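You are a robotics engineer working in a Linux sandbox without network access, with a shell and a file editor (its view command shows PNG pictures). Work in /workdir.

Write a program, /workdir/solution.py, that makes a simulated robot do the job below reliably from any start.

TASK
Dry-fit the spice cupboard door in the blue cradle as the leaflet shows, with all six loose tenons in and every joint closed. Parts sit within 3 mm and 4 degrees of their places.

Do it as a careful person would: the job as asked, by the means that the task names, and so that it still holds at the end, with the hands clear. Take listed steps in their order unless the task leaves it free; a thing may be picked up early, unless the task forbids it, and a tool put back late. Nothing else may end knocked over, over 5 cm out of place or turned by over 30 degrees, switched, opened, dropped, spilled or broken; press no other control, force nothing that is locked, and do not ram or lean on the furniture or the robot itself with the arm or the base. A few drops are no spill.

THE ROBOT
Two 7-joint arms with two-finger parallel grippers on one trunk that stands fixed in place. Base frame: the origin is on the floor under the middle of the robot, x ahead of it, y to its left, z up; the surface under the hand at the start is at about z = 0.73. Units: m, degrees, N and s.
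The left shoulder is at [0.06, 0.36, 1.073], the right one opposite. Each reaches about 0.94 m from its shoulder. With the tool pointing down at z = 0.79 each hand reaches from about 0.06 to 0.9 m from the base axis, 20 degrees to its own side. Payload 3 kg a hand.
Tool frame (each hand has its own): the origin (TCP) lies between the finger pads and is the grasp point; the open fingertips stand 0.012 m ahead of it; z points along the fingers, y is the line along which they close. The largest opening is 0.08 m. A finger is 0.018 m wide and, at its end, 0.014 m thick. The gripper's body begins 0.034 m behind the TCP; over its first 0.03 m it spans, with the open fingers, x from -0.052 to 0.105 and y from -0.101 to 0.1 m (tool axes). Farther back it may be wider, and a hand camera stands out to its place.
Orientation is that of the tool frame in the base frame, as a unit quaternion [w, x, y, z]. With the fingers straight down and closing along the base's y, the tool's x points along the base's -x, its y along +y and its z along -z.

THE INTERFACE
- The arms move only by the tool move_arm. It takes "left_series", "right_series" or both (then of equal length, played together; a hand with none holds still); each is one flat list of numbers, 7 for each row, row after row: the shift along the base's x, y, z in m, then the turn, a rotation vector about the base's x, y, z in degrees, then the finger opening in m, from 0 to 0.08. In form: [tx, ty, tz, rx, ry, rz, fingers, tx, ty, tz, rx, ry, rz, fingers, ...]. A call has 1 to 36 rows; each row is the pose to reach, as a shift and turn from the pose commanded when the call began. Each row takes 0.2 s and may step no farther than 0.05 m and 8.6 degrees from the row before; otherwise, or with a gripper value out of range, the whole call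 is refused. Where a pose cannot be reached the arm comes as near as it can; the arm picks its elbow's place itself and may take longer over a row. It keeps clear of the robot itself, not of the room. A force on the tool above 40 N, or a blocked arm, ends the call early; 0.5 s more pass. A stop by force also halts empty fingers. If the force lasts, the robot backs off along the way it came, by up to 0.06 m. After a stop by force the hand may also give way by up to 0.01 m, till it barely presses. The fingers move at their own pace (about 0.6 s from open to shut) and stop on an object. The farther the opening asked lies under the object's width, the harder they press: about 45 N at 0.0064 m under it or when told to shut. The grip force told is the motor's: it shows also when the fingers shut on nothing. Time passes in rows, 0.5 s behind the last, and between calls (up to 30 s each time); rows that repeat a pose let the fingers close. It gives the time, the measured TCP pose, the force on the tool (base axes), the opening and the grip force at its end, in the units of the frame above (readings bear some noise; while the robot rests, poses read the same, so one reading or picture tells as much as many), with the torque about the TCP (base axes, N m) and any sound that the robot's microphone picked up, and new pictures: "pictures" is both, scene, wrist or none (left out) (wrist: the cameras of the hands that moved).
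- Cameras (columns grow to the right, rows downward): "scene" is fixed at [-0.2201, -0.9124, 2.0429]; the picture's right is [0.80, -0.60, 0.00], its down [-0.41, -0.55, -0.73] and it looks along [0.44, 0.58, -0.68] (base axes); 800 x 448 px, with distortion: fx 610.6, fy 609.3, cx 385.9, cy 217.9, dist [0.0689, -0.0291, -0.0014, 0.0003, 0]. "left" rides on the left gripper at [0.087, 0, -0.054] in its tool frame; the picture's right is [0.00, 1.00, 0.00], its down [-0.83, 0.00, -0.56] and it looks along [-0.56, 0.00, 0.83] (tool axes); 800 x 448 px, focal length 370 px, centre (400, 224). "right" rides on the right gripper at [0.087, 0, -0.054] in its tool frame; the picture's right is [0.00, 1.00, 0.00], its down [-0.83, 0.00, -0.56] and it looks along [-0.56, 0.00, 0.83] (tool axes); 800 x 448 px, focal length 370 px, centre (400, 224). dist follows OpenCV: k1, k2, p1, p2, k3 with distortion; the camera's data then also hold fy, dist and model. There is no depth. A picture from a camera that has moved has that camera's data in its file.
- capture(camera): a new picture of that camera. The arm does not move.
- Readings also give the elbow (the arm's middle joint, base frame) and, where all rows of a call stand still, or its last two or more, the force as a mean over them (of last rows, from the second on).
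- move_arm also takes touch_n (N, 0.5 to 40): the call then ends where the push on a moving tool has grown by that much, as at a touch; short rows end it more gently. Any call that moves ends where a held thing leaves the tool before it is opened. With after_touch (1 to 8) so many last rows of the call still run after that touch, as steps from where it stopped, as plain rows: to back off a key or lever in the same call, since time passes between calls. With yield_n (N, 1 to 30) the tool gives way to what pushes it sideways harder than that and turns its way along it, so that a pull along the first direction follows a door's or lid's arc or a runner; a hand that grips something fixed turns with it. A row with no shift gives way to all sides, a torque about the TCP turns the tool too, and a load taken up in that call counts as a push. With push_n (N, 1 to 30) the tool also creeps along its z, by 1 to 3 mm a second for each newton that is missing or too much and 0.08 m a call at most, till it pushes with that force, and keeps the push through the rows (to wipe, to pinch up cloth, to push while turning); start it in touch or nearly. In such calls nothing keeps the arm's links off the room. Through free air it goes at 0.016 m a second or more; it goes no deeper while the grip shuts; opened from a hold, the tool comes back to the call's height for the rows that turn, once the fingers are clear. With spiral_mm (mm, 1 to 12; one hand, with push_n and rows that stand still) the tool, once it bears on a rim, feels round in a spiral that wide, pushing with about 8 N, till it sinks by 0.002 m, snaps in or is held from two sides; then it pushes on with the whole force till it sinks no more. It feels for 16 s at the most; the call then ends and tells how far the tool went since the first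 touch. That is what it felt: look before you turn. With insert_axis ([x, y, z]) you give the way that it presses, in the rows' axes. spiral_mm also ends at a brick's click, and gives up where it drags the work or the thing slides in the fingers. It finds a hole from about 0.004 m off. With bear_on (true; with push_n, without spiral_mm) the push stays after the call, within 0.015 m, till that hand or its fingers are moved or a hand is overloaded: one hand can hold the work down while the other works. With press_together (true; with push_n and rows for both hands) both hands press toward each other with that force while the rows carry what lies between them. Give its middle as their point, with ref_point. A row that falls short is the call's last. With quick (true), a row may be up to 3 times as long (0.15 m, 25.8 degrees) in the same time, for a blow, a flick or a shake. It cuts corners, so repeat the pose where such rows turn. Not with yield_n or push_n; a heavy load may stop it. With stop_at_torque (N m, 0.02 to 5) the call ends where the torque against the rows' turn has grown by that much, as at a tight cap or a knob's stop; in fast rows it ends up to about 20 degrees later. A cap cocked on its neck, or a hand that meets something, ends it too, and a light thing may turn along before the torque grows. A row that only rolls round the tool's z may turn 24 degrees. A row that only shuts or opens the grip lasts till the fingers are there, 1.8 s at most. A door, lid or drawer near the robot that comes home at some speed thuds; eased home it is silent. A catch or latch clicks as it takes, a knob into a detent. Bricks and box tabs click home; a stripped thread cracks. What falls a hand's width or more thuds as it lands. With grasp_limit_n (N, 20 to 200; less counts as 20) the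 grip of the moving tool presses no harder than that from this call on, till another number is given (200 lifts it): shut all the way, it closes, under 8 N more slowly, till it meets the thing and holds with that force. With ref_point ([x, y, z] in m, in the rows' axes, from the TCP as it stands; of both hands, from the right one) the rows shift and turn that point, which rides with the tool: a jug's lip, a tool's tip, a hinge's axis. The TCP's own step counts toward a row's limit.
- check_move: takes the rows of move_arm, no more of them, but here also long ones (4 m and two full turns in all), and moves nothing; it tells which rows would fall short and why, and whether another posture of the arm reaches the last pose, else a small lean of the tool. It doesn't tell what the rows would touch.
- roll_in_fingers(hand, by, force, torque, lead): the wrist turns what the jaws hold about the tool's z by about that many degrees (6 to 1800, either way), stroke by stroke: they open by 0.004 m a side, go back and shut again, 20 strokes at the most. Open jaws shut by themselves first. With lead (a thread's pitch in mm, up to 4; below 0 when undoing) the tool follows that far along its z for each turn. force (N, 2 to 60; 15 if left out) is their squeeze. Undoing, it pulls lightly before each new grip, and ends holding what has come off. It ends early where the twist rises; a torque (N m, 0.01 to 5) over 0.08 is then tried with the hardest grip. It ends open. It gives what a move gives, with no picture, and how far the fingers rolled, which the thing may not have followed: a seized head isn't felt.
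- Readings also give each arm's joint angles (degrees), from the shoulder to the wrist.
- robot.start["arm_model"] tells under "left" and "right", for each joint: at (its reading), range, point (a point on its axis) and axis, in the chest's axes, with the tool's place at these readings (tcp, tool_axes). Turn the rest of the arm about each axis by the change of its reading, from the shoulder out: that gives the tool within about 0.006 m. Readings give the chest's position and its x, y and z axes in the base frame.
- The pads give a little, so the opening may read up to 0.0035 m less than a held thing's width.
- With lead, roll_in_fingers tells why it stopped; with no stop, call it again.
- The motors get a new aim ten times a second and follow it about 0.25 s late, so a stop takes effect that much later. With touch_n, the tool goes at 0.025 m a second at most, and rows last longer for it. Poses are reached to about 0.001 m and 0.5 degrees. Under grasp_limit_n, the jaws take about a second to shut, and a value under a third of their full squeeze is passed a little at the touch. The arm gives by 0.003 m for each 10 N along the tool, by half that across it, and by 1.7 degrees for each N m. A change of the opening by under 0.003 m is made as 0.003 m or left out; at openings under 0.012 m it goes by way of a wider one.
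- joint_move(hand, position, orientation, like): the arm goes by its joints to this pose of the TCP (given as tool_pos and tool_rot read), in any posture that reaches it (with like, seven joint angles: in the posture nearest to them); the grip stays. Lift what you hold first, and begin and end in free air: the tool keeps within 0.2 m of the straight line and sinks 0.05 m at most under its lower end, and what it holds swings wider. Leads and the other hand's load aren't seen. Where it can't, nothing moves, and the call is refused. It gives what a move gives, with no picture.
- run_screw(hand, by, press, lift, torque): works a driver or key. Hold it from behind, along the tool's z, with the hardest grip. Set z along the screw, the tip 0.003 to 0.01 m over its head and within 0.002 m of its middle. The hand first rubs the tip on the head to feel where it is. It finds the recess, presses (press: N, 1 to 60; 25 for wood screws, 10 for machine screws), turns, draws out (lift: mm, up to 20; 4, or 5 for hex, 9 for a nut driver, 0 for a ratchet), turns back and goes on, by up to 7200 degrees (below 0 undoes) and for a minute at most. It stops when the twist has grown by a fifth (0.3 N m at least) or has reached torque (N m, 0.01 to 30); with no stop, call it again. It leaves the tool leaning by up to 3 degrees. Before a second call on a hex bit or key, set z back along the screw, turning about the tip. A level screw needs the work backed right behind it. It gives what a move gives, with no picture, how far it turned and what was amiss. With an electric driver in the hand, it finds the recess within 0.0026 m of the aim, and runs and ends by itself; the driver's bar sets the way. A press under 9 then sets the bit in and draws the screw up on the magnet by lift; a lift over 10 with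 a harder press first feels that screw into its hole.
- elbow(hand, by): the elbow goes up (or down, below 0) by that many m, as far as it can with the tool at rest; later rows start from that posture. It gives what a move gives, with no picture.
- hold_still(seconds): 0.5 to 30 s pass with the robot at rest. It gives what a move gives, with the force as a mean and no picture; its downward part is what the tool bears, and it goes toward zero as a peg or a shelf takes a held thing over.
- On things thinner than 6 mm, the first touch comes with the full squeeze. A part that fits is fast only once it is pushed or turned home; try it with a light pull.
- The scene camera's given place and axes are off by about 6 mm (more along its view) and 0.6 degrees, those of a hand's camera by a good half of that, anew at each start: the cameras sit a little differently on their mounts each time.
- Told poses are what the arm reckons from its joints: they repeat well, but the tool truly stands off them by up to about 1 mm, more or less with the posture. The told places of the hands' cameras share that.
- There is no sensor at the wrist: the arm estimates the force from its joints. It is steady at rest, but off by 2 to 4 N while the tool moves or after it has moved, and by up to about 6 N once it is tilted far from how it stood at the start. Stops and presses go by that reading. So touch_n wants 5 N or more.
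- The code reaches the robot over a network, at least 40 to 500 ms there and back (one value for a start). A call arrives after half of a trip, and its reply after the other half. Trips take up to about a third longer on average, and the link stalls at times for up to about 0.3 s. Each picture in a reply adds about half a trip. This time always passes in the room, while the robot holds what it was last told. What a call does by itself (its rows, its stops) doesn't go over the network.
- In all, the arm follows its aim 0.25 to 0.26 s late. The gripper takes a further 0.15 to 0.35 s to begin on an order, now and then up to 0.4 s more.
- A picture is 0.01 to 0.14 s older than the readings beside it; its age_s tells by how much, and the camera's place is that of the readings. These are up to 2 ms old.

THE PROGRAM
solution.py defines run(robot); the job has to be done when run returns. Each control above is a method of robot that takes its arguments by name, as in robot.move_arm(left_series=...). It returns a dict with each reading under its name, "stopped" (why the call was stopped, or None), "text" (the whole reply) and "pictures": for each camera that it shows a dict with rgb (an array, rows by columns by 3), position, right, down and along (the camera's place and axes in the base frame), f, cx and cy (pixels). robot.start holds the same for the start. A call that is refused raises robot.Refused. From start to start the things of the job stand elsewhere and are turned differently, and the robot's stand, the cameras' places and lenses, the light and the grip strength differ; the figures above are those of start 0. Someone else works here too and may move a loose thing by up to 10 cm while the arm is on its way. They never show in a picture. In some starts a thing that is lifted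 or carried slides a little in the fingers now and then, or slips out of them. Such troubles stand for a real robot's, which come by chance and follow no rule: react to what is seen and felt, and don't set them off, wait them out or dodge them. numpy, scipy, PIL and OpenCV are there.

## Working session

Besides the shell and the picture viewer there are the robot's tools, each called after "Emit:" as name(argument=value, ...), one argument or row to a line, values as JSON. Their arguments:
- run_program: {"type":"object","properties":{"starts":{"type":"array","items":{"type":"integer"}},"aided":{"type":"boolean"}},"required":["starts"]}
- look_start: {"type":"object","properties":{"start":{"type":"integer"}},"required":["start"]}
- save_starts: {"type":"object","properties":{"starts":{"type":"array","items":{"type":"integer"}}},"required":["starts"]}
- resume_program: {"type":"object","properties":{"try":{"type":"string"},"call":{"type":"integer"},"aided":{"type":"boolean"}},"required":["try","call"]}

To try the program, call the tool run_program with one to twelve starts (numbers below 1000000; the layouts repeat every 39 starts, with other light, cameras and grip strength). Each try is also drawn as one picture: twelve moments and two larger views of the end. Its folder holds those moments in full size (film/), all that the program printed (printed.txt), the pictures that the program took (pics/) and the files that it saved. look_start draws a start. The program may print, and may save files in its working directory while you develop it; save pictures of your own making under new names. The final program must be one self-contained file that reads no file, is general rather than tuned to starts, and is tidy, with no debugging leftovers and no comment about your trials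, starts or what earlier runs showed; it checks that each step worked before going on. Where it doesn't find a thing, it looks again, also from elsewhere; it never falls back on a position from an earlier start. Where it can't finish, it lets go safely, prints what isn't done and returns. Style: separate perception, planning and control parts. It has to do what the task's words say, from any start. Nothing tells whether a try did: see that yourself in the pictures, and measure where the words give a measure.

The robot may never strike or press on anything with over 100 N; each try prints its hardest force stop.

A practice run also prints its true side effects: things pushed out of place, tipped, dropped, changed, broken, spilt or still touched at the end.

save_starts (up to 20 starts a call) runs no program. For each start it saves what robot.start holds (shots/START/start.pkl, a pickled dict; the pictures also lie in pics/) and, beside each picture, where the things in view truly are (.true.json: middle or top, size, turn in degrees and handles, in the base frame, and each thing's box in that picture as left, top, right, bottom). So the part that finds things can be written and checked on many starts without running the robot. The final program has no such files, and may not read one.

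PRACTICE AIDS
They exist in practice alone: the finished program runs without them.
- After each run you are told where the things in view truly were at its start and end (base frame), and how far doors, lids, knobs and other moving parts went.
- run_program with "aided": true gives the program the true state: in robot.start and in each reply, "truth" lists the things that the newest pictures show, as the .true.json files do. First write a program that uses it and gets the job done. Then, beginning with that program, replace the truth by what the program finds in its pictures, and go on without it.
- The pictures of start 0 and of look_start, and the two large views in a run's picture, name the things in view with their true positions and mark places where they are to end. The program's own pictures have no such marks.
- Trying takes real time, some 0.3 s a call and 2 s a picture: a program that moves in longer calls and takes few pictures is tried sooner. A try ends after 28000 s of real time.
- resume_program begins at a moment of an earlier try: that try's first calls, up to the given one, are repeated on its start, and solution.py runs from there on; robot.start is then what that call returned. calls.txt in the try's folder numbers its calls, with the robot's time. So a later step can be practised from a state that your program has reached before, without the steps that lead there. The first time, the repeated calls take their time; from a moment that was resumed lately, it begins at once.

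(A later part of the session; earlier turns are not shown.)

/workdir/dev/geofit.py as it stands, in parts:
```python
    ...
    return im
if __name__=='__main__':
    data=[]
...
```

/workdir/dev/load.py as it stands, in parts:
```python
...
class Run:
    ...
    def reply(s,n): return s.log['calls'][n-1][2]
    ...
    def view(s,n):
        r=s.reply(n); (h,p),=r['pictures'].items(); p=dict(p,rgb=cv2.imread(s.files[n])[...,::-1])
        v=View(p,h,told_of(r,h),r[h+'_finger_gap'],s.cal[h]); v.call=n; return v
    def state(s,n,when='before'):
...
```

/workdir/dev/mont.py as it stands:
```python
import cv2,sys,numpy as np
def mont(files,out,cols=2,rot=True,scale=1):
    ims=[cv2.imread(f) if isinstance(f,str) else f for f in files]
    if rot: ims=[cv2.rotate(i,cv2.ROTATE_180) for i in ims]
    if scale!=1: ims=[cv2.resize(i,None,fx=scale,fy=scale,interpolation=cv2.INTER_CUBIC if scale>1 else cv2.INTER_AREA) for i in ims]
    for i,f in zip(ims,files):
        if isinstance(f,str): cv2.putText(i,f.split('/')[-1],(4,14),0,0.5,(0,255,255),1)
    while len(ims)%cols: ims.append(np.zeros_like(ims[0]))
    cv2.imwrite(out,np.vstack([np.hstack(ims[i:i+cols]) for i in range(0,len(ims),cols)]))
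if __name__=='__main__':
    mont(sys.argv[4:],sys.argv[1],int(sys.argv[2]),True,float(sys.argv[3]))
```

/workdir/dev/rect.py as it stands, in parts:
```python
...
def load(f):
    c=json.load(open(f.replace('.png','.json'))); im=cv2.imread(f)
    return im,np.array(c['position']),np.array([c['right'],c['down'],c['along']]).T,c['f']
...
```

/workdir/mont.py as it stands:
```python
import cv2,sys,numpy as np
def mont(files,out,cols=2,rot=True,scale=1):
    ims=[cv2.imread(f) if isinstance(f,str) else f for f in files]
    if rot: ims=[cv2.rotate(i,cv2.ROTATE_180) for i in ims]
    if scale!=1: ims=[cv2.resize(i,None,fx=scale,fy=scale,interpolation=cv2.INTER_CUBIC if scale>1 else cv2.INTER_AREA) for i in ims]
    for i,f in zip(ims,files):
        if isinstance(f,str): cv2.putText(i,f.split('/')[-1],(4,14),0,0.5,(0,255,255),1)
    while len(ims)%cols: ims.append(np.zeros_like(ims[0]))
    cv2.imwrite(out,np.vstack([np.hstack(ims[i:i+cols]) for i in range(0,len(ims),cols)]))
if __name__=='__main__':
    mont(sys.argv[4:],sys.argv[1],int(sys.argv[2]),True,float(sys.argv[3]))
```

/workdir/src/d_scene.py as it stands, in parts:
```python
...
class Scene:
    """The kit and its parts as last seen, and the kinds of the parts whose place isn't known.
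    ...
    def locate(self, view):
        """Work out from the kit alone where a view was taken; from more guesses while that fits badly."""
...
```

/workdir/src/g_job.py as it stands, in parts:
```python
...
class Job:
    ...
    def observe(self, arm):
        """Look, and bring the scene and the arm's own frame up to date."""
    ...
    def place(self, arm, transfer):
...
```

```bash
cd /workdir && cat src/g_job.py
```

```text
SURVEY = [((-0.24, 0.08, 0.38), 0, 0), ((-0.05, 0.20, 0.32), 0, -10), ((-0.08, 0.10, 0.30), 75, 0),
          ((-0.18, 0.22, 0.32), -10, 25), ((-0.06, 0.36, 0.32), -90, 0), ((-0.10, 0.12, 0.30), -150, 0)]
"""Tool places, yaws and pitches from which the left hand looks over the kit; the right one mirrors them."""
LOOKOUTS = [(0.38, 0.08, 1.17), (0.55, 0.0, 1.17), (0.45, 0.3, 1.17)]
"""Tool places, in the base frame, from which the left hand looks for the kit."""
DISTRICTS = np.array(list(itertools.product((-0.15, 0.06), (0.3, 0, -0.3), [0.02])))
"""Spots around which the board is searched."""
CRADLE_PLAY = spread((1.2, 0.9, 0.2), (3, 0.1, 0.4))
HOME, NEARLY_HOME = 1.5 * MM, 2.8 * MM
"""How far above its place a part may feel and still count as home: at once, and after all pressing."""
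PATIENCE = 14
"""How many moves may go by without a seat being filled."""


class Job:
    """Builds the door, checking each move by sight and feel; `part` is the one that is being worked on."""

    def __init__(self, robot):
        self.arms = {hand: Arm(robot, hand) for hand in HANDS}
        self.scene = Scene()
        self.planner = Planner(self.scene, {hand: arm.reach for hand, arm in self.arms.items()},
                               {hand: arm.calibration for hand, arm in self.arms.items()})
        self.steps = leaflet_steps()
        self.seats = [seat for step in self.steps for seat in step]
        self.transfer = self.part = None
        self.dead_ends = 0

    @property
    def loose(self):
        return [part for part in self.scene.parts if all(seat.part is not part for seat in self.seats)]

    @property
    def open_seats(self):
        """The empty seats of the first step that isn't done."""
        return first([seat for seat in step if not seat.part] for step in self.steps)

    def take_arm(self, hand):
        """One arm works at a time; the other waits aside."""
        self.arms[OTHER[hand]].park()
        return self.arms[hand]

    def travel(self, arm, goal, load=None):
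        arm.frame = arm.calibration.kit
        way = self.planner.way(arm.hand, arm.tool, goal, max(arm.opening, arm.gap), load)
        arm.move(*way, stride=0.035 if load else 0.048)

    # ---- looking ----

    def locate_kit(self):
        arm, views = self.take_arm("left"), []
        for place in LOOKOUTS:
            arm.move(arm.tool.shifted(Z * max(0.33 - arm.tool.t[2], 0)), arm.frame.inv @ tool_pose(place), stride=0.048)
            views.append(arm.look())
            kit = find_kit(views)
            if kit is not None:
                return kit
        raise Impasse("the kit with the blue cradle isn't in sight")

    def tour(self, hand, poses):
        """Pictures from those of the poses that a hand reaches."""
        views = []
        for pose, strain in zip(poses, self.planner.strain(hand, poses)):
            if strain < np.inf:
                arm = self.take_arm(hand)
                arm.opening = FULLY_OPEN
                with suppress(OutOfReach):
                    self.travel(arm, pose)
                views.append(arm.look())
        return views

    def survey(self):
        """Find the kit, calibrate both hand cameras on it and find the parts that stand loose."""
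        kit, views = self.locate_kit(), []
        for hand, side in HANDS.items():
            calibration = self.arms[hand].calibration
            calibration.start_from(kit)
            own = self.tour(hand, [tool_pose((x, side * y, z), side * yaw, pitch) for (x, y, z), yaw, pitch in SURVEY])
            if not self.scene.calibrate(own).confirms:
                raise Impasse(f"the {hand} camera's pictures don't match the kit")
            kit = calibration.kit
            views += own
        self.scene.leaflet.pose = find_leaflet(views) or self.scene.leaflet.pose
        for part in [part for part in self.scene.parts if "stile" in part.kind]:
            if self.scene.weigh(part, views).share < 0.75:
                self.scene.lose(part)
        self.scene.search(views)
        self.search()

    def search(self):
        """Look for the missing parts, if there are any: where one was seen last, and then all over the board.

        A stile is looked at once more from around its middle, so that both its ends show.
        """
        near = self.scene.last_seen
        for spot in [near, *sorted(DISTRICTS, key=lambda district: np.linalg.norm(district - near))]:
            views = self.look_around(spot) if self.scene.missing else []
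            for part in self.find_near(spot, views) if len(views) > 2 else []:
                if "stile" in part.kind and np.linalg.norm(part.pose.t - spot) > 0.07:
                    more = self.look_around(part.pose.t)
                    self.scene.lose(part)
                    self.find_near(part.pose.t, views + more)
        self.scene.ghosts = []

    def look_around(self, spot):
        """Views of a spot from all sides."""
        tours, views = {hand: self.planner.viewpoints(hand, spot) for hand in HANDS}, []
        for hand in sorted(HANDS, key=lambda hand: 2.5 * self.arms[hand].parked - len(tours[hand])):
            if len(views) < 4:
                views += self.tour(hand, tours[hand])
        for view in views:
            self.scene.locate(view)
        return views

    def find_near(self, spot, views):
        """Find and return the missing parts near a spot, and those that have been knocked there."""
        region = np.clip(spot + np.array([(-0.22, -0.22, -1), (0.22, 0.22, 1)]), *EVERYWHERE)
        seats = [(seat.kind, seat.pose.shifted(Z * rise)) for seat in self.seats if not seat.part for rise in (0, 0.008, 0.016)]
        found = self.scene.search(views, region, seats)
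        knocked = [part for part in self.loose if self.scene.has_gone(part, views)]
        for part in knocked:
            self.scene.lose(part)
        found += self.scene.search(views, region, seats) if knocked else []
        return [part for part in found if part in self.scene.parts]

    def find_again(self, part):
        if part in self.loose:
            self.scene.lose(part)
        self.search()

    def observe(self, arm):
        """Look, and bring the scene and the arm's own frame up to date."""
        view = arm.look()
        evidence = self.scene.observe(view)
        arm.frame = view.frame
        bottom = self.seats[0]
        if bottom.part:
            bottom.part.pose = bottom.pose.nudged(np.clip(bottom.pose.step_to(bottom.part.pose), -CRADLE_PLAY, CRADLE_PLAY))
        return view, evidence

    # ---- taking ----

    def sight(self, arm, part):
        """Make sure that a part about to be taken is where, and what, it is thought to be."""
        part.unsettle()
        view, evidence = self.observe(arm)
        evidence = evidence[part] if evidence[part].share > 0.85 else self.scene.catch(part, view)
        if evidence.points >= 12 and not evidence.confirms:
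            raise Mishap(f"the {part.kind} isn't where it was")
        self.check_grooves(part, view)

    def check_grooves(self, part, view):
        """A rail that turns out to be another, or the other way round, puts all the loose ones in doubt."""
        if part.kind in RAILS and self.scene.is_mistaken(part, view):
            for rail in [rail for rail in self.loose if rail.kind in RAILS and rail is not part]:
                self.scene.lose(rail)
            raise Mishap("a rail's grooves aren't as they seemed from afar")

    def close_on(self, arm, grasp):
        if not arm.hold(grasp.width) or arm.gap > grasp.span + 0.0015:
            raise Mishap(f"the fingers didn't close on the {grasp.kind}")

    def pick(self, arm, transfer):
        part, grasp = transfer.part, transfer.grasp
        arm.opening = transfer.opening
        self.travel(arm, grasp.above(part.pose, 0.045))
        self.sight(arm, part)
        arm.move(grasp.above(part.pose, 0.035), grasp.above(part.pose, 0))
        if part.play is STANDING:
            self.sight(arm, part)
            arm.move(grasp.above(part.pose, 0))
        self.close_on(arm, grasp)
        out = part.pose.R[:, 2] if part.pose.lean < 15 else Z
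        part.put(grasp.held(arm.tool.inv @ part.pose), grasp.play * (2 if part.play is LYING else 1), arm)
        arm.move(arm.tool.shifted(out * 0.035), stride=0.012)

    def hand_over(self, giver, transfer):
        """Pass the held part to the other hand, which takes it by its top; returns that arm."""
        part, taker, grasp = transfer.part, self.arms[transfer.onward.hand], transfer.onward.grasp

        def before(distance):
            return part.place @ grasp.pose @ Pose(-Z * distance)

        self.travel(giver, transfer.seat.pose @ transfer.grasp.pose, part)
        part.put(self.scene.caught_slide(part, giver.look()), LYING, giver)
        taker.opening = transfer.onward.opening
        self.travel(taker, before(0.12))
        for distance in (0.06, 0.03):
            taker.move(before(distance))
            view = taker.look()
            taker.frame = view.frame
            if not self.scene.catch(part, view).confirms:
                raise Mishap(f"the {taker.hand} hand doesn't make out the {part.kind}")
        taker.move(before(0.025), before(0), stride=0.01)
        self.close_on(taker, grasp)
        part.put(grasp.held(taker.tool.inv @ part.place), grasp.play * 2, taker)
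        self.transfer = transfer.onward
        giver.grip(transfer.grasp.release)
        giver.move(giver.tool @ Pose(-Z * 0.1))
        return self.take_arm(taker.hand)

    def drag(self, arm, drag):
        """Bear on a part with the shut fingertips and slide it along."""
        part, arm.opening = drag.part, 0
        self.travel(arm, (part.pose @ drag.touch).shifted(Z * 0.045))
        self.sight(arm, part)
        touch = part.pose @ drag.touch
        arm.move(touch.shifted(Z * 0.008))
        arm.push(touch, -DRAG_DEPTH)
        arm.play(arm.rows([touch.shifted(drag.shift - Z * DRAG_DEPTH)], 0.008))
        part.put(part.pose.shifted(drag.shift), LYING)
        arm.move(touch.shifted(drag.shift + Z * 0.045))

    # ---- placing ----

    def check_hold(self, arm, part, seat):
        """See how a part lies in the hand over its seat; the other hand looks too at those that hide it."""
        view, _ = self.observe(arm)
        if seat.guides:
            self.check_grooves(part, view)
        if seat.guides and part.kind in ("panel", "top stile"):
            watcher = self.arms[OTHER[arm.hand]]
            if watcher.parked:
                with suppress(OutOfReach):
                    self.travel(watcher, self.planner.watching(watcher.hand, seat.pose.t * (1, 1, 0) + Z * 0.22, arm.tool))
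            self.observe(watcher)

    def lower(self, arm, seat, home):
        """Feel whether the held part goes into its guides, and if so push it in; tells whether it went.

        A top stile that sticks halfway is rocked along its length, which draws the tenons into line.
        """
        clear, under = seat.depth + 0.004, seat.depth - seat.probe
        if seat.depth and arm.push(home, clear, clear, under) > seat.depth - 0.0025:
            return False
        if seat.depth > 0.05:
            arm.play(arm.rows([home.shifted(Z * 0.014)], 0.015))
        if seat.kind == "tenon" and seat.guides:
            height = arm.push(home, 0.002)
            arm.push(home, height - MM)
        else:
            height = arm.bear_down(home, min(seat.force, 15), enough=MM)
        if seat is self.seats[-1] and under < height < seat.depth - 0.004:
            for sway in (3, -3, 2, -2, 1):
                height = arm.push(home.shifted(Y * sway * MM), height - 0.005, contact=height)
            height = arm.bear_down(home, 20, enough=MM)
        return height < under or not seat.depth

    def insert(self, arm, transfer):
        """Bring the held part to its seat and into its guides; returns the tool's pose with the part home."""
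        part, seat = transfer.part, transfer.seat

        def home(lift=0.0):
            return (seat.aim() @ transfer.flip @ part.pose.inv).shifted(Z * lift)

        self.travel(arm, home(seat.depth + HOVER), part)
        self.check_hold(arm, part, seat)
        arm.move(home(seat.depth + 0.015), home(seat.depth + 0.005), stride=0.012)
        for attempt, offset in enumerate(search_pattern(10)):
            self.check_hold(arm, part, seat)
            pose = home().shifted(offset)
            if self.lower(arm, seat, pose):
                return pose
            arm.push(pose, seat.depth + 0.007)
            part.play = transfer.grasp.play * min(2 + attempt / 2, 3)
            for guide in seat.guiding_parts():
                guide.unsettle(0.5)
        raise Mishap(f"the {part.kind} doesn't go into its place")

    def place(self, arm, transfer):
        part, seat = transfer.part, transfer.seat
        home = self.insert(arm, transfer)
        arm.grip(transfer.grasp.release)
        part.put(seat.aim(), SEATED[part.kind] if seat.depth else STANDING if seat.pose.lean < 1 else LYING)
        if seat in self.seats:
            self.drive_home(arm, seat, part, home)
        arm.opening = max(0.04, arm.opening) if seat.depth else arm.opening
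        arm.move(home.shifted(Z * 0.055))
        for guide in seat.guiding_parts():
            guide.unsettle(0.5)
        self.confirm(arm, seat, part)

    def drive_home(self, arm, seat, part, tool):
        """Press a part that is in its guides home, harder and at other spots if it stays proud."""
        top = seat.aim().shifted(Z * SIZES[seat.kind][2] / 2)
        middle = top.inv(tool.t)[0]
        for along, force in ((0, seat.force), (1, seat.force + 4), (-1, seat.force + 4)):
            proud = self.press(arm, seat, top((middle + along * 0.006, 0, 0)), tool.R, force)
            if proud < HOME:
                break
        seat.jammed = proud > NEARLY_HOME
        if seat.jammed:
            raise Mishap(f"the {seat.name} doesn't go home")

    def press(self, arm, seat, spot, attitude, force):
        """Press on a spot with the shut fingers; returns how far it stays above its proper height."""
        touch = touching(spot, attitude)
        arm.move(touch.shifted(Z * 0.018))
        if arm.opening:
            arm.grip(0)
        proud = arm.bear_down(touch, force)
        arm.move(touch.shifted(Z * 0.018))
        if proud < -0.003:
            raise Mishap(f"the {seat.name} isn't in its place")
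        return proud

    def confirm(self, arm, seat, part):
        """Look at a part that has been put down, and count it as seated if it is so."""
        view, evidence = self.observe(arm)
        if evidence[part].denies:
            raise Mishap(f"the {part.kind} isn't where it was put")
        self.check_grooves(part, view)
        if seat in self.seats:
            seat.part = part

    def hover_to_press(self, spot):
        """Bring a hand over a spot in the open; returns its arm and the tool's pose for pressing."""
        hand, attitude = self.planner.pressing(spot)
        arm, touch = self.take_arm(hand), touching(spot, attitude)
        arm.opening = 0.04
        self.travel(arm, touch.shifted(Z * 0.045))
        self.observe(arm)
        return arm, touch

    def press_in(self, seat, part):
        """Press home a part that is found in its guides."""
        self.part = part
        arm, touch = self.hover_to_press(seat.aim().t + Z * SIZES[seat.kind] / 2)
        self.drive_home(arm, seat, part, touch)
        part.put(seat.aim(), SEATED[part.kind])
        arm.opening = 0.04
        arm.move(touch.shifted(Z * 0.055))
        self.confirm(arm, seat, part)

    def close_joints(self):
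        """Press the top stile down over each rail, again where need be; returns how far the worst joint stays open."""
        top, gaps = self.seats[-1], dict.fromkeys(sorted(JOINTS, key=abs, reverse=True), np.inf)
        for joint in list(gaps) * 3:
            if gaps[joint] > HOME:
                spot = top.part.pose.t * (1, 0, 0) + (0, joint * MM, top.pose.t[2] + SIZES[top.kind][2] / 2)
                try:
                    arm, touch = self.hover_to_press(spot)
                    gaps[joint] = self.press(arm, top, spot, touch.R, 30)
                except Mishap as mishap:
                    self.note(mishap)
                    self.free_hands()
        return max(gaps.values())

    # ---- the job ----

    def advance(self):
        """Do one move toward the next step of the leaflet."""
        seats, self.part = self.open_seats, None
        move = self.planner.next_move(seats, self.loose)
        self.dead_ends = 0 if move else self.dead_ends + 1
        if move is None:
            self.part = first(part for seat in seats for part in self.loose if part.kind == seat.kind)
            raise (Mishap if self.dead_ends < 3 else Impasse)(f"no way is seen to get the {seats[0].name} into place")
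        arm, self.part = self.take_arm(move.hand), move.part
        if arm.is_twisted:
            arm.park()
        if isinstance(move, Drag):
            self.drag(arm, move)
            self.planner.setbacks += 1
        else:
            self.transfer = move
            self.pick(arm, move)
            if move.onward:
                arm = self.hand_over(arm, move)
            self.place(arm, self.transfer)
        if move.part.play is LYING:
            self.find_again(move.part)

    def note(self, mishap):
        print(f"Trying anew: {mishap}.")
        self.planner.setbacks += 1

    def free_hands(self):
        """After a mishap: get the hands clear, and set down what one of them still holds."""
        part = self.part
        if part and part.holder and not part.holder.hold(self.transfer.grasp.width):
            self.scene.lose(part)
        holder = part and part.holder
        for arm in self.arms.values():
            if arm is not holder and not arm.parked:
                arm.back_off()
        if holder:
            aside = self.planner.setting_down(self.transfer, self.loose)
            if aside is None:
                raise Impasse(f"there is no place to set the {part.kind} down")
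            self.transfer = aside
            self.place(self.take_arm(holder.hand), aside)

    def recover(self):
        """After a mishap: free the hands, find the part again, and press it home if it stands in a seat.

        One that has jammed there is taken out again instead, but for a tenon, which only needs more force.
        """
        self.free_hands()
        self.find_again(self.part)
        for seat, part in itertools.product(self.open_seats or [], self.loose):
            if seat.takes(part) and not seat.part and (not seat.jammed or part.kind == "tenon"):
                self.press_in(seat, part)

    def assemble(self):
        upset, moves = False, 0
        while self.open_seats:
            if moves == PATIENCE:
                raise Impasse(f"the {self.open_seats[0].name} keeps going wrong")
            seats, moves = self.open_seats, moves + 1
            try:
                self.recover() if upset else self.advance()
                upset = False
            except Mishap as mishap:
                self.note(mishap)
                upset = True
            if self.open_seats != seats:
                moves = self.planner.setbacks = 0

    def inspect(self):
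        """Close the joints and look the door over; returns what is amiss."""
        faults = [] if self.close_joints() < NEARLY_HOME else ["a joint stays open"]
        seen = {seat: Evidence() for seat in self.seats}
        for view in self.tour("left", [tool_pose((-0.09, y, 0.27), 0, -20) for y in (0.1, -0.05)]):
            evidence = self.scene.observe(view)
            seen = {seat: seen[seat] + evidence[seat.part] for seat in self.seats}
        return faults + [f"the {seat.name} isn't seen in its place" for seat in self.seats
                         if seat.kind != "tenon" and (seen[seat].denies or not seat.takes(seat.part))]

    def let_go(self):
        """Set down what is held, in a proper place or else where it is, and take the hands away."""
        if self.part and self.part.holder:
            with suppress(Impasse, Mishap):
                self.free_hands()
        for arm in self.arms.values():
            with suppress(Mishap):
                if self.part and self.part.holder is arm:
                    arm.put_down()
                arm.park()


def run(robot):
    job = Job(robot)
    try:
        job.survey()
        job.assemble()
        faults = job.inspect()
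    except (Impasse, Mishap, robot.Refused) as reason:
        faults = [str(reason)] + [f"the {seat.name} isn't fitted" for seat in job.seats if not seat.part]
    job.let_go()
    print("Not done: " + "; ".join(faults) + "." if faults else "The door is dry-fitted in the cradle.")
```

```bash
cd /workdir && cat dev/reg.sh dev/regress.py dev/regsum.py dev/load.py dev/tail.py dev/watchtest.py
```

```text
export OMP_NUM_THREADS=1 OPENBLAS_NUM_THREADS=1; cd /workdir
python3 dev/regress.py $1 018_start157 018_start160 018_start161 018_start163 018_start173 017_start123 &
python3 dev/regress.py $1 018_start179 018_start185 018_start187 018_start190 018_start194 017_start124; wait
# usage: regress.py TAG RUN...   replays every look and keeps the errors against the truth
exec(open('/workdir/dev/load.py').read())
NAMES={"bottom stile": "grooved stile", "top stile": "grooved stile", "end rail": "end rail", "twin rail": "twin groove rail","tenon": "loose tenon", "panel": "painted door panel"}
tag=sys.argv[1]
for name in sys.argv[2:]:
    R=Run(name); sc=Scene(); t0=time.time(); rows=[]
    s0=R.log['searches'][0]
    for n in s0['calls']: sc.locate(R.view(n))
    for n in sorted(R.looks):
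        v,s2,f=R.state(n,'before'); l=R.looks[n]
        for p in s2.parts:
            if p.holder:
                p.holder=type('H',(),{'hand':v.hand,'gap':R.reply(n)[v.hand+'_finger_gap'],'tool':property(lambda s,v=v:v.tool)})() if v.carries(p) else types.SimpleNamespace(hand=p.holder.hand,tool=p.holder.tool,gap=R.reply(n)[p.holder.hand+'_finger_gap'])
        ev=s2.observe(v); e=ev[s2.kit]
        rows.append((name[-3:],n,'arm',v.arm_error.t*1000,e.points,e.share))
        for p in f:
            T=[t for t in R.reply(n).get('truth',[]) if t['name']==NAMES[p.kind]]
            if p in ev and ev[p].points>=12 and T:
                d=min(((p.place.t+R.origin-t['centre'])*1000 for t in T),key=np.linalg.norm)
                if np.linalg.norm(d)<60: rows.append((name[-3:],n,p.kind+(' own' if v.carries(p) else ' watched' if p.holder else ''),d,ev[p].points,ev[p].share))
    pickle.dump(rows,open(f'/workdir/v/reg_{tag}_{name[-3:]}.pkl','wb'))
import sys,glob,pickle,numpy as np
np.set_printoptions(precision=2,suppress=True,linewidth=170)
D={}
for tag in sys.argv[1:]:
    rows=[r for f in sorted(glob.glob(f'/workdir/v/reg_{tag}_*.pkl')) for r in pickle.load(open(f,'rb'))]
    D[tag]=rows
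for k in sorted({r[2] for r in rows}):
    for tag,rows in D.items():
        a=np.array([r[3] for r in rows if r[2]==k]); sh=np.array([r[5] for r in rows if r[2]==k])
        bad=[(r[0],r[1]) for r in rows if r[2]==k and np.abs(r[3]-np.median(a,0)).max()>2.2]
        print('%-18s %-5s n%4d'%(k,tag,len(a)),'rms',np.sqrt((a**2).mean(0)),'share %.3f'%sh.mean(),'bad',len(bad),' '.join('%s:%d'%b for b in bad[:6]))
import types,sys,pickle,json,time,glob
sys.path.insert(0,'/workdir/dev')
for _f in sorted(glob.glob('/workdir/src/*.py')): exec(compile(open(_f).read(),_f,'exec'))
np.set_printoptions(precision=2,suppress=True,linewidth=170)
KIND={'grooved stile':'stile','end rail':'end rail','twin groove rail':'twin rail','loose tenon':'tenon','painted door panel':'panel'}
def start_of(s): return pickle.load(open(f'/workdir/shots/{s}/start.pkl','rb'))
def truth_of(s):
    seen={}
    for c in ('scene','left','right'):
        for t in json.load(open(f'/workdir/shots/{s}/pics/000_{c}.true.json'))['things']: seen[(t['name'],tuple(t.get('centre',t.get('top',[]))))]=t
    T=list(seen.values()); top=[t for t in T if t['name']=='grooved stile' and t['tilt']>170][0]
    return np.array([top['centre'][0]+0.12,top['centre'][1],0.739]),T
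def told_of(r,h):
    q=r[h+'_tool_rot']; return Pose(r[h+'_tool_pos'],Rotation.from_quat([*q[1:],q[0]]).as_matrix())
def draw(view,bodies,scale=1):
    s=Samples(view,bodies); s.search(3); m,t=s.match(0.8)
    im=cv2.resize(np.clip(view.image[...,::-1],0,255).astype('u1'),None,fx=scale,fy=scale,interpolation=cv2.INTER_CUBIC)
    for p,mm,tt in zip(s.pixels,m,t):
        cv2.circle(im,tuple(int(round(((v+0.5)*scale-0.5)*16)) for v in p),12 if scale==1 else 18,(0,255,0) if tt>0.5 and abs(mm)<1 else (0,0,255),-1,cv2.LINE_AA,4)
    return im
from mont import mont
class Run:
    def __init__(s,name):
        s.dir=glob.glob(f'/workdir/runs/{name}*')[0]; s.log=pickle.load(open(s.dir+'/log.pkl','rb')); s.looks={l['call']:l for l in s.log['looks']}
        st=s.log['start']; s.cal={h:Calibration(told_of(st,h).inv@camera_pose(st['pictures'][h])) for h in HANDS}
        s.origin=s.log.get('origin')
        F=sorted([f for f in glob.glob(s.dir+'/pics/*.png') if '/000_' not in f],key=lambda f:int(f.split('/')[-1].split('_')[0])); s.files=dict(zip(s.picture_calls(),F))
        for l in s.log['looks']: s.cal[l['hand']].mount=Pose(*l['mount']); s.cal[l['hand']].kit=Pose(*l['kit'])
    def reply(s,n): return s.log['calls'][n-1][2]
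    def picture_calls(s): return [i+1 for i,c in enumerate(s.log['calls']) if c[2]['pictures']]
    def view(s,n):
        r=s.reply(n); (h,p),=r['pictures'].items(); p=dict(p,rgb=cv2.imread(s.files[n])[...,::-1])
        v=View(p,h,told_of(r,h),r[h+'_finger_gap'],s.cal[h]); v.call=n; return v
    def state(s,n,when='before'):
        l=s.looks[n]; v=s.view(n); sc=Scene(); sc.parts=[]; focus=[]
        s.cal[v.hand].mount=Pose(*l['mount']); s.cal[v.hand].kit=Pose(*l['kit'])
        for k,p,play,holder,f,*more in l[when]:
            b=Body(k,Pose(*p),play); sc.parts.append(b)
            if holder: b.holder=types.SimpleNamespace(hand=holder,tool=v.tool) if isinstance(holder,str) else types.SimpleNamespace(hand=holder[0],tool=Pose(*holder[1]))
            if holder and not isinstance(holder,str): b.as_put=Pose(*holder[2])
            if more: b.doubt=more[0]
            if f: focus.append(b)
        if when=='after': v.arm_error=Pose(*l['arm_error'])
        return v,sc,focus
def crop(v,sc,body,scale=3,size=(260,220)):
    im=draw(v,[sc.kit]+sc.parts,scale)
    c=v.pixels(v.to_camera(body).t[None])[0]; x0=int(np.clip(c[0]-size[0]/2,0,800-size[0])); y0=int(np.clip(c[1]-size[1]/2,0,448-size[1]))
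    return im[y0*scale:(y0+size[1])*scale,x0*scale:(x0+size[0])*scale].copy()
def replay_search(run,i):
    s=run.log['searches'][i]; sc=Scene(); sc.parts=[Body(k,Pose(*p),play) for k,p,play in s['parts']]; sc.missing=list(s['missing']); sc.leaflet.pose=Pose(*s['leaflet'])
    def views(s):
        out=[run.view(n) for n in s['calls']]
        for v,e in zip(out,s['errors']): v.arm_error=Pose(*e)
        return out
    if i:
        s0=run.log['searches'][1 if run.log['searches'][1]['calls']==run.log['searches'][0]['calls'] and i>1 else 0]; sc0=Scene(); sc0.leaflet.pose=sc.leaflet.pose
        sc0.parts=[Body(k,Pose(*p),play) for k,p,play in run.log['plans'][0]['parts'] and [x[:3] for x in run.log['plans'][0]['parts']]]; sc.first_maps=sc0.edge_maps(views(s0))
    return sc,views(s),(s['args'] or [EVERYWHERE])[0]
def replay_plan(run,i):
    p=run.log['plans'][i]; sc=Scene(); sc.missing=[]; sc.leaflet.pose=Pose(*p['leaflet']); sc.parts=[]; loose=[]
    for k,pose,play,l in p['parts']:
        play=next((x for x in (STANDING,LYING) if np.array_equal(x,play)),play); sc.parts.append(Body(k,Pose(*pose),play))
        if l: loose.append(sc.parts[-1])
    cal={h:Calibration(Pose()) for h in HANDS}
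    for h in HANDS: cal[h].kit=Pose(*p['kits'][h])
    steps=leaflet_steps(); allseats=[s for st in steps for s in st]
    for s in allseats: s.part=next((b for b in sc.parts if b not in loose and s.takes(b)),None)
    return sc,Planner(sc,{h:Reach(run.log['start'],h) for h in HANDS},cal),[s for s in allseats if s.name in p['seats']],loose


# ---- development logging ----
import pickle, time, traceback
np.set_printoptions(precision=1, suppress=True, linewidth=200)
_LOG = {"calls": [], "looks": []}
_T0 = time.time()
_NAMES = {"bottom stile": "grooved stile", "top stile": "grooved stile", "end rail": "end rail", "twin rail": "twin groove rail",
          "tenon": "loose tenon", "panel": "painted door panel"}
def _out(*a):
    with open("log.txt", "a") as f: print("%3d" % len(_LOG["calls"]), *a, file=f)
def _strip(r):
    r = dict(r); r["pictures"] = {k: {a: b for a, b in v.items() if a != "rgb"} for k, v in r.get("pictures", {}).items()}
    return r
_SEEN = []
def _track(r):
    for t in r.get("truth", []) if r.get("pictures") else []:
        if "centre" not in t or "tilt" not in t: continue
        c = np.array(t["centre"]); same = [s for s in _SEEN if s["name"] == t["name"]]
        if not any(np.linalg.norm(c - s["centre"]) < 0.004 and abs(s["tilt"] - t["tilt"]) < 4 for s in same):
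            near = min(np.linalg.norm(c - r[h + "_tool_pos"]) for h in HANDS)
            if same and len(_LOG["calls"]) and near > 0.085 and _LOG.get("origin") is not None and np.linalg.norm((c - _LOG["origin"]) * (1, 0, 0)) > 0.004:
                _out("   truth new:", t["name"], (c - _LOG["origin"]) * 1000, t["yaw"], t["tilt"])
            _SEEN.append(t)
class _Robot:
    def __init__(self, robot):
        self._r, self.start, self.Refused, self.last = robot, robot.start, robot.Refused, robot.start
        _LOG["start"] = _strip(robot.start); _track(robot.start)
    def __getattr__(self, name):
        def call(**kw):
            r = self.last = getattr(self._r, name)(**kw)
            _LOG["calls"].append((name, kw, _strip(r)))
            _track(r)
            extra = r["text"].split("chest axes")[-1].split("\n", 1)[1:] 
            extra = [l for l in (extra[0].split("\n") if extra else []) if l and "truth" not in l and not l.startswith(("pictures", "picture"))]
            if r.get("stopped") or extra or r.get("sound"): _out("   !!", r.get("stopped"), r.get("sound"), str(extra)[:400])
            return r
        return call
def _truth(robot, kind, pose, kit, ever=False):
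    T = [t for t in (_SEEN if ever else robot.last.get("truth", [])) if t["name"] == _NAMES.get(kind)]
    if not T or _LOG.get("origin") is None: return ""
    p = pose.t + _LOG["origin"]
    t = min(T, key=lambda t: np.linalg.norm(np.array(t["centre"]) - p))
    d = (p - t["centre"]) * 1000
    return "" if np.linalg.norm(d) > 120 else " err%s yaw%+.0f tilt%d" % (d, (pose.yaw - t["yaw"] + 90) % 180 - 90, t["tilt"] % 180)
def _p(pose): return (pose.t.copy(), pose.R.copy())
def _wrap(cls, name):
    def deco(f):
        old = getattr(cls, name); setattr(cls, name, lambda *a, **k: f(old, *a, **k))
    return deco
@_wrap(Arm, "look")
def _(old, arm):
    v = old(arm); v.call = len(_LOG["calls"])
    for t in arm.robot.last.get("truth", []):
        if t["name"] == "door cradle": _LOG["origin"] = np.array([*t["centre"][:2], 0.739])
    return v
@_wrap(Job, "observe")
def _(old, job, arm, *a, **k):
    parts = list(job.scene.parts); before = {p: p.pose for p in parts}
    focus = [p for p in parts if p.holder or (not p.holder and np.any(p.doubt > 0.45 * p.play) and np.linalg.norm((p.pose.t - arm.tool.t)[:2]) < 0.05)]
    state = lambda: [(p.kind, _p(p.pose), p.play.copy(), p.holder and (p.holder.hand, _p(p.holder.tool), _p(p.as_put)), p in focus, p.doubt.copy()) for p in parts]
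    rec = {"before": state(), "hand": arm.hand, "mount": _p(arm.calibration.mount), "kit": _p(arm.calibration.kit)}
    view, ev = old(job, arm, *a, **k)
    rec.update(call=view.call, after=state(), arm_error=_p(view.arm_error), evidence=[(ev[p].points, ev[p].agreeing) if p in ev else None for p in parts]); _LOG["looks"].append(rec)
    s = "look %s tcp%s arm%s kit %d/%.2f" % (arm.hand[0], view.tool.t * 1000, view.arm_error.t * 1000, ev[job.scene.kit].points, ev[job.scene.kit].share)
    for p in dict.fromkeys(focus):
        if p not in ev or not ev[p].points: continue
        pose = p.place
        moved = (p.as_put if p.holder else before[p]).step_to(p.pose) / spread(1, 1)
        s += "\n        %s%s%s %d/%.2f at%s moved%s%s" % ("SLID " if p.holder and abs(moved[2]) > 1.5 else "", "HELD " if p.holder else "", p.kind, ev[p].points, ev[p].share, pose.t * 1000, moved, _truth(arm.robot, p.kind, pose, arm.calibration.kit))
    low = ["%s(%d,%d) %d/%.2f" % (p.kind, *(p.pose.t[:2] * 1000), e.points, e.share) for p, e in ev.items() if p not in focus and e.points >= 20 and e.share < 0.5]
    _out(s + ("\n        low: " + ", ".join(low) if low else ""))
    return view, ev
@_wrap(Scene, "calibrate")
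def _(old, scene, views):
    e = old(scene, views); c = views[0].calibration
    _out("calibrated", views[0].hand, len(views), "views %d/%.2f" % (e.points, e.share), "mount", c.told_mount.step_to(c.mount) / spread(1, 1), "kit", c.kit.t * 1000, rotvec_of(c.kit.R) / DEG,
         "arm mean", np.mean([v.arm_error.t for v in views], axis=0) * 1000, "sd", np.std([v.arm_error.t for v in views], axis=0) * 1000)
    return e
@_wrap(Scene, "search")
def _(old, scene, views, *a, **k):
    n = len(scene.parts); t = time.time(); want = list(scene.missing)
    _LOG.setdefault("searches", []).append({"calls": [v.call for v in views], "errors": [_p(v.arm_error) for v in views], "parts": [(p.kind, _p(p.pose), p.play) for p in scene.parts], "missing": want, "args": a[:1], "leaflet": _p(scene.leaflet.pose)})
    found = old(scene, views, *a, **k)
    if want: _out("search", len(views), "views %.0fs" % (time.time() - t), [(p.kind, np.round(p.pose.t * 1000).tolist(), round(p.pose.yaw), round(p.pose.lean), _truth(_ROBOT[0], p.kind, p.pose, None, True)) for p in scene.parts[n:]], "missing", scene.missing)
    return found
@_wrap(Job, "drag")
def _(old, job, arm, d):
    _out("=== NOTE drag", d.part.kind, "at", d.part.pose.t * 1000, "by", d.shift * 1000, d.hand, "tool", Rotation.from_matrix((d.part.pose @ d.touch).R @ DOWN).as_euler("ZYX", degrees=True))
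    return old(job, arm, d)
@_wrap(Job, "pick")
def _(old, job, arm, t):
    e = Rotation.from_matrix((t.part.pose @ t.grasp.pose).R @ DOWN).as_euler("ZYX", degrees=True)
    _out("=== %s at %s -> %s %s by %s tool %s grasp %s open %.0f/%.0f/%.0f cost %.1f  clock %s real %.0f" % (t.part.kind, t.part.pose.t * 1000, t.seat.name, t.seat.pose.t * 1000, t.hand, e, t.grasp.pose.t * 1000, t.opening * 1000, t.grasp.span * 1000, t.grasp.width * 1000, t.cost, arm.robot.last["clock"], time.time() - _T0))
    return old(job, arm, t)
@_wrap(Job, "hand_over")
def _(old, job, arm, t):
    _out("NOTE hand over", t.part.kind, "to", t.onward.seat.name, "at", t.seat.pose.t * 1000, "axes", (t.seat.pose @ t.grasp.pose).R[:, 2], (t.seat.pose @ t.onward.grasp.pose).R[:, 2])
    return old(job, arm, t)
@_wrap(Scene, "catch")
def _(old, scene, part, view, *a):
    before = part.pose; e = old(scene, part, view, *a)
    _out("   catch", part.kind, "%d/%.2f" % (e.points, e.share), "moved", before.step_to(part.pose) / spread(1, 1), _truth(_ROBOT[0], part.kind, part.place, None)); return e
@_wrap(Planner, "next_move")
def _(old, pl, seats, loose):
    t0 = time.time(); t = old(pl, seats, loose)
    if t is None or time.time() - t0 > 8: _out("NOTE planning %.0fs" % (time.time() - t0), "none" if t is None else "")
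    _LOG.setdefault("plans", []).append({"call": len(_LOG["calls"]), "parts": [(p.kind, _p(p.pose), p.play, p in loose) for p in pl.scene.parts], "seats": [s.name for s in seats], "kits": {h: _p(c.kit) for h, c in pl.calibrations.items()}, "leaflet": _p(pl.scene.leaflet.pose)})
    return t
@_wrap(Arm, "push")
def _(old, arm, pose, *levels, **k):
    r = old(arm, pose, *levels, **k); _out("   push %.1f -> %.1f off %s F%s" % (levels[-1] * 1000, r * 1000, (arm.tool.t - pose.t)[:2] * 1000, arm.reading[arm.hand + "_contact_force"]), "at", pose.t[:2] * 1000); return r
@_wrap(Job, "press")
def _(old, job, arm, seat, *a):
    r = old(job, arm, seat, *a); _out("PRESSED", seat.name, "proud %.1f" % (r * 1000)); return r
@_wrap(Arm, "grip")
def _(old, arm, opening):
    r = old(arm, opening); _out("   grip %.0f gap %.1f force %s" % (opening * 1000, arm.gap * 1000, arm.reading[arm.hand + "_finger_force"])); return r
@_wrap(Mishap, "__init__")
def _(old, self, *a):
    _out("MISHAP", *a); old(self, *a)
@_wrap(Impasse, "__init__")
def _(old, self, *a):
    _out("NOTE impasse", *a); old(self, *a)
@_wrap(Arm, "untwist")
def _(old, arm):
    j = np.round(arm.reading[arm.hand + "_joint angles"]); old(arm); _out("untwist", arm.hand, j, "->", np.round(arm.reading[arm.hand + "_joint angles"]), (arm.told.t - parking_pose(arm.hand).t) * 1000)
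@_wrap(Job, "recover")
def _(old, job):
    t = job.part
    _out("NOTE recover", t and t.kind, "held" if t and t.holder else "", [(a.hand[0], (a.tool.t * 1000).round(), round(a.gap * 1000, 1)) for a in job.arms.values() if not a.parked], "clock", _ROBOT[0].last["clock"])
    return old(job)
_ROBOT = []
_DROPS = {}
#DROPS#
_PICKS = [0]
@_wrap(Job, "travel")
def _(old, job, arm, goal, load=None):
    if load and _DROPS:
        _PICKS[0] += 1
        key = (load.kind, sum(1 for s in job.seats if s.part))
        share = _DROPS.pop(key, None) or _DROPS.pop(key[1], None)
        if share:
            arm.frame = arm.calibration.kit
            rows = arm.rows(job.planner.way(arm.hand, arm.tool, goal, max(arm.opening, arm.gap), load), 0.035)
            share = share if share < 1 else np.random.default_rng(int(abs(_ROBOT[0].start["left_tool_pos"][0]) * 1e6) + _PICKS[0]).uniform(0.1, 0.7)
            n = max(int(len(rows) * share), 1)
            arm.play(rows[:n]); _out("NOTE test drop", load.kind, "at", load.place.t * 1000)
            arm.grip(arm.gap + 0.012); arm.grip(0); arm.play(rows[n:]); return
    return old(job, arm, goal, load)
_run = run
def run(robot):
    try:
        _ROBOT.append(_Robot(robot)); _run(_ROBOT[0])
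    except Exception:
        traceback.print_exc(); _out(traceback.format_exc())
    finally:
        _out("end real %.0f" % (time.time() - _T0), "clock", _ROBOT[0].last["clock"]); pickle.dump(_LOG, open("log.pkl", "wb"))
__name__='x'
exec(open('/workdir/dev/plantest.py').read())
for s in map(int,sys.argv[1:]) if len(sys.argv)>1 else range(0,39,3):
    org,sc,pl=layout(s); loose=list(sc.parts); out=[]
    for step in leaflet_steps():
        for n in range(10):
            seats=[x for x in step if x.part is None]
            if not seats: break
            t=pl.next_move(seats,loose)
            if t.part.kind in('panel','top stile') and t.seat.depth:
                w=[h for h in HANDS if h!=t.hand][0]
                home=t.seat.pose@t.flip@t.grasp.pose
                W=pl.watching(w,t.seat.pose.t*(1,1,0)+Z*0.22,home.shifted(Z*(t.seat.depth+HOVER)))
                c=min(Boxes((home.shifted(Z*z),hand_boxes(0,0.04))).clearance(Boxes((W,hand_boxes(0,0.08)))) for z in (0,t.seat.depth/2,t.seat.depth+HOVER))
                out.append('%s%s %s c%.0f'%(t.hand[0],t.part.kind[:3],np.round((W.t+org)*100).astype(int),c*1000))
            if t.seat in step: t.seat.part=t.part; loose.remove(t.part)
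            t.part.pose=t.seat.pose
    print(s,org[:2],' | '.join(out),flush=True)
```

```bash
cd /workdir && cat > dev/stiletest.py <<'EOF'
# replays the watcher's looks at the held top stile
exec(open('/workdir/dev/load.py').read())
import os
def looks(name):
    R=Run(name); sc=Scene()
    s0=R.log['searches'][0]
    for n in s0['calls']: sc.locate(R.view(n))
    for n in sorted(R.looks):
        l=R.looks[n]
        if any(k=='top stile' and h and not isinstance(h,str) and h[0]!=l['hand'] for k,p,play,h,*m in l['before']):
            v,s2,f=R.state(n,'before')
            p=[p for p in s2.parts if p.holder][0]
            p.holder=types.SimpleNamespace(hand=p.holder.hand,tool=p.holder.tool,gap=R.reply(n)[p.holder.hand+'_finger_gap'])
            T=[t for t in R.reply(n).get('truth',[]) if t['name']=='grooved stile' and t['tilt']>150]
            yield R,n,v,s2,p,(np.array(T[0]['centre'])-R.origin if T else None)
if __name__=='__main__':
    for name in sys.argv[1:] or sorted(os.path.basename(d) for d in glob.glob('/workdir/runs/01[6789]_*')):
        out=[]
        for R,n,v,sc,p,t in looks(name):
            if t is None: continue
            e0=(p.place.t-t)*1000; ev=sc.observe(v); out.append('%d y %.1f -> %s'%(n,e0[1],np.round((p.place.t-t)*1000,1)))
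        print(name,' | '.join(out),flush=True)
EOF
export OMP_NUM_THREADS=1 OPENBLAS_NUM_THREADS=1; time python3 dev/stiletest.py
```

```text
016_start119 360 y -1.2 -> [-0.7 -0.6  0.8] | 363 y -0.5 -> [0.2 0.  0.1] | 418 y -34.7 -> [ 0.2 -0.3  0.7] | 421 y -34.3 -> [-0.   0.1  0.1] | 425 y -34.3 -> [0.1 0.1 1. ] | 429 y -35.0 -> [ 0.7 -0.4  0.5] | 433 y -34.6 -> [-0.2 -0.4  0.9] | 437 y -34.6 -> [-0.5 -0.   0.5] | 441 y -35.2 -> [-0.6 -0.7  0.6] | 445 y -35.0 -> [-1.  -0.2  1.1] | 449 y -34.4 -> [0.5 0.3 0.1] | 453 y -34.9 -> [-0.3 -0.7  1.1] | 457 y -36.5 -> [-9.3 -4.9 -4.9] | 484 y -39.6 -> [  0.1 -51.2  -9.8] | 487 y -40.3 -> [ 1.8  1.4 -0.8] | 491 y -39.8 -> [ -0.5  -0.6 -13.6] | 495 y -39.4 -> [ -1.5  -0.4 -10.5] | 499 y -39.4 -> [-0.9 -0.4 -9.9] | 503 y -39.9 -> [ -2.2 -33.2  -8.5] | 507 y -40.0 -> [ 0.6 -4.7 -0.3] | 511 y -40.0 -> [1.3 0.3 0. ] | 515 y -39.9 -> [ 1.7  0.2 -0.8] | 519 y -40.1 -> [ 0.3  0.3 -0. ] | 523 y -40.3 -> [0.1 0.3 0.5] | 548 y -35.6 -> [ 2.   0.9 -0.2] | 551 y -36.0 -> [ 1.8  0.6 -0.6] | 555 y -35.9 -> [ 1.3  0.4 -0.5] | 559 y -36.3 -> [ 0.7 -0.1  0.5] | 563 y -36.6 -> [ 0.7 -0.6  0.4] | 567 y -36.1 -> [ 1.3 -0.   0.4] | 571 y -35.5 -> [0.7 0.2 0.7] | 575 y -36.4 -> [ 1.  -0.6 -0.2] | 579 y -36.0 -> [1.2 0.  0.3] | 583 y -36.1 -> [1.1 0.  0.1] | 587 y -36.6 -> [ 0.6 -0.2  0.1] | 612 y -34.8 -> [ 2.   0.5 -1.1] | 615 y -34.7 -> [ 2.   0.9 -0.5] | 619 y -34.4 -> [ 0.5  1.6 -0.5] | 623 y -34.4 -> [1.3 0.7 0.1] | 627 y -35.1 -> [-0.2  0.3  0.7] | 631 y -35.0 -> [-0.6  0.9  0.1] | 635 y -35.0 -> [ 1.3  0.  -0.5] | 639 y -35.0 -> [ 1.3 -0.4  0.2] | 643 y -33.6 -> [ 2.   0.9 -0.7] | 647 y -34.4 -> [1.  0.5 0.1] | 651 y -34.8 -> [ 0.1 -0.1  0.2] | 678 y 32.9 -> [ 0.4 -0.4  0.3] | 681 y 33.5 -> [0.8 3.5 0.1] | 685 y 34.2 -> [ 0.4  0.4 -0.1] | 689 y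 32.9 -> [0.8 2.3 0.4] | 693 y 32.8 -> [ 0.3 -1.9  0.6] | 697 y 33.4 -> [0.6 0.2 0.6] | 701 y 33.4 -> [ 1.7  2.9 -0.2] | 705 y 33.2 -> [ 1.3  2.9 -0.3] | 709 y 32.7 -> [-1.5  2.2  0.7] | 713 y 32.9 -> [ 0.1 -0.4 -0.3] | 717 y 32.9 -> [-0.5 -0.2  1. ] | 744 y 32.7 -> [-0.   0.6  0.6] | 747 y 32.9 -> [-0.2  0.3  0.6] | 751 y 32.3 -> [ 0.4 -0.4  0.8] | 755 y 32.8 -> [0.7 0.4 0.6] | 759 y 33.0 -> [ 0.3  0.6 -0.2] | 763 y 32.6 -> [ 0.7  0.3 -0.3] | 767 y 32.6 -> [ 0.6  0.  -0.2] | 771 y 33.1 -> [0.8 0.5 0.1] | 775 y 32.8 -> [1.5 0.2 0.2] | 779 y 33.0 -> [0.9 0.9 0.1] | 783 y 33.3 -> [1.4 1.1 0.1]
016_start120 
017_start121 
017_start123 
017_start124 
018_start157 373 y -0.8 -> [-0.4 -1.   0.3] | 376 y -0.3 -> [ 0.3 -0.6  0.1] | 382 y 0.3 -> [ 0.7 -0.2  0.2]
018_start160 368 y -0.0 -> [0.2 0.2 0.3] | 371 y 0.3 -> [0.4 0.6 0.3]
018_start161 385 y -2.1 -> [-0.4  2.4  0.4] | 388 y -2.7 -> [0.1 2.3 0.5]
018_start163 369 y -1.4 -> [-0.6 -0.4  1. ] | 372 y -1.2 -> [-0.5 -0.3  0.3]
018_start173 390 y -0.1 -> [-0.7 -0.3  0.4] | 393 y -0.2 -> [-0.3 -0.2  0.2]
018_start179 424 y -0.4 -> [ 0.8 -0.1  0.2] | 427 y 0.0 -> [-0.3 -0.1  0.1]
018_start185 378 y -0.1 -> [-0.9  0.6  0.6] | 381 y -1.1 -> [-0.1 -0.4  1.1] | 387 y 0.3 -> [-0.1  0.6  0.1]
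018_start187 641 y -1.4 -> [-0.1 -0.2  0.5] | 644 y -1.0 -> [0.4 0.1 0.2]
018_start190 414 y -0.6 -> [-0.2  0.   0.7] | 417 y -0.6 -> [-0.7  3.3  0.3] | 421 y -0.3 -> [-0.1  3.8  0.7] | 425 y -0.1 -> [-0.2  3.8  0.3] | 429 y -0.5 -> [ 0.7 -0.8 -0. ] | 433 y -0.4 -> [0.6 2.7 0.1] | 437 y 0.5 -> [-0.2  3.2  0.1] | 441 y 2.3 -> [-2.1 -0.6 -9.5]
018_start194 367 y -0.1 -> [0.3 0.6 0.2] | 370 y -0.3 -> [0.2 0.2 0.7] | 376 y 0.8 -> [0.1 0.7 0.1]
019_start173 354 y -0.5 -> [-0.1 -0.2  0.8] | 357 y 0.2 -> [-0.2  0.3  0.4] | 363 y 0.9 -> [0.3 0.5 0.1] | 369 y 1.1 -> [ 0.4  0.2 -0.3] | 375 y 1.7 -> [0.4 0.5 0.4] | 379 y 0.9 -> [1.  0.6 0.2] | 385 y 1.6 -> [0.2 0.3 0.2] | 389 y 1.3 -> [ 0.6  0.3 -0.1] | 395 y 1.1 -> [ 0.4  0.7 -0.7] | 401 y 0.9 -> [ 0.9 -0.2  0.1] | 405 y 2.0 -> [0.6 0.6 0.3] | 446 y 0.6 -> [-0.3  0.5  0.6] | 449 y 0.4 -> [ 0.   0.1 -0.1] | 455 y -0.5 -> [-0.   0.   0.4]
019_start190 414 y -1.6 -> [-0.4  2.3  0.7] | 417 y -1.2 -> [-0.6  2.6  0.2]
019_start195 348 y -0.5 -> [ 0.1 -0.5  0.6] | 351 y 0.2 -> [0.6 0.5 0.7] | 355 y 0.0 -> [0.2 0.2 0.4]
019_start197 
019_start198 379 y -1.1 -> [-0.2 -0.6  0.4] | 382 y -0.7 -> [-0.6 -0.2  0.1]
019_start201 351 y -0.3 -> [ 0.3 -0.2  0.6] | 354 y -0.7 -> [ 1.3 -0.3  0.3]
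019_start203 379 y 0.6 -> [-0.1  0.3  0.3] | 382 y -0.0 -> [-0.5 -0.1  0.4]
019_start204 343 y -0.2 -> [0.2 0.4 0.1] | 346 y 0.2 -> [ 0.3  0.4 -0. ] | 352 y -0.5 -> [0.1 0.1 0.4]
019_start205 340 y -0.4 -> [-0.7 -0.1  0.5] | 343 y -0.7 -> [-0.2 -0.3  0.4] | 349 y -0.2 -> [0.1 0.2 0.3] | 355 y 0.2 -> [ 0.5 -0.2  0.7] | 361 y 1.1 -> [-0.2  0.   0.7] | 365 y 1.4 -> [-0.6  0.4  0.6]
019_start206 348 y -0.2 -> [-0.8 -0.1  0.3] | 351 y -0.6 -> [-0.7  2.4  0.5]
019_start207 352 y -7.8 -> [-0.4 -0.5  0.7] | 355 y -6.7 -> [-0.2  0.4  0.5] | 359 y -7.7 -> [-0.1 -0.5  0.4] | 363 y -7.1 -> [-0.1  0.3 -0. ] | 367 y -7.7 -> [ 0.4 -0.2  0.5] | 371 y -7.6 -> [-0.2  0.   0.2] | 375 y -7.3 -> [0.4 0.4 0.3] | 379 y -7.2 -> [-0.2  0.3  0.6] | 383 y -7.3 -> [0.1 0.4 0.6] | 387 y -8.2 -> [-0.1 -0.4  0.6] | 391 y -7.3 -> [0.2 0.2 0.1] | 433 y 1.0 -> [0.6 0.2 0.6] | 436 y 1.4 -> [0.6 0.9 0.7]
019_start208 330 y 1.0 -> [ 0.2 -0.1  0.8] | 333 y -0.1 -> [-0.5 -0.6  1.5]
real	2m21.836s
user	2m21.264s
sys	0m0.222s
```

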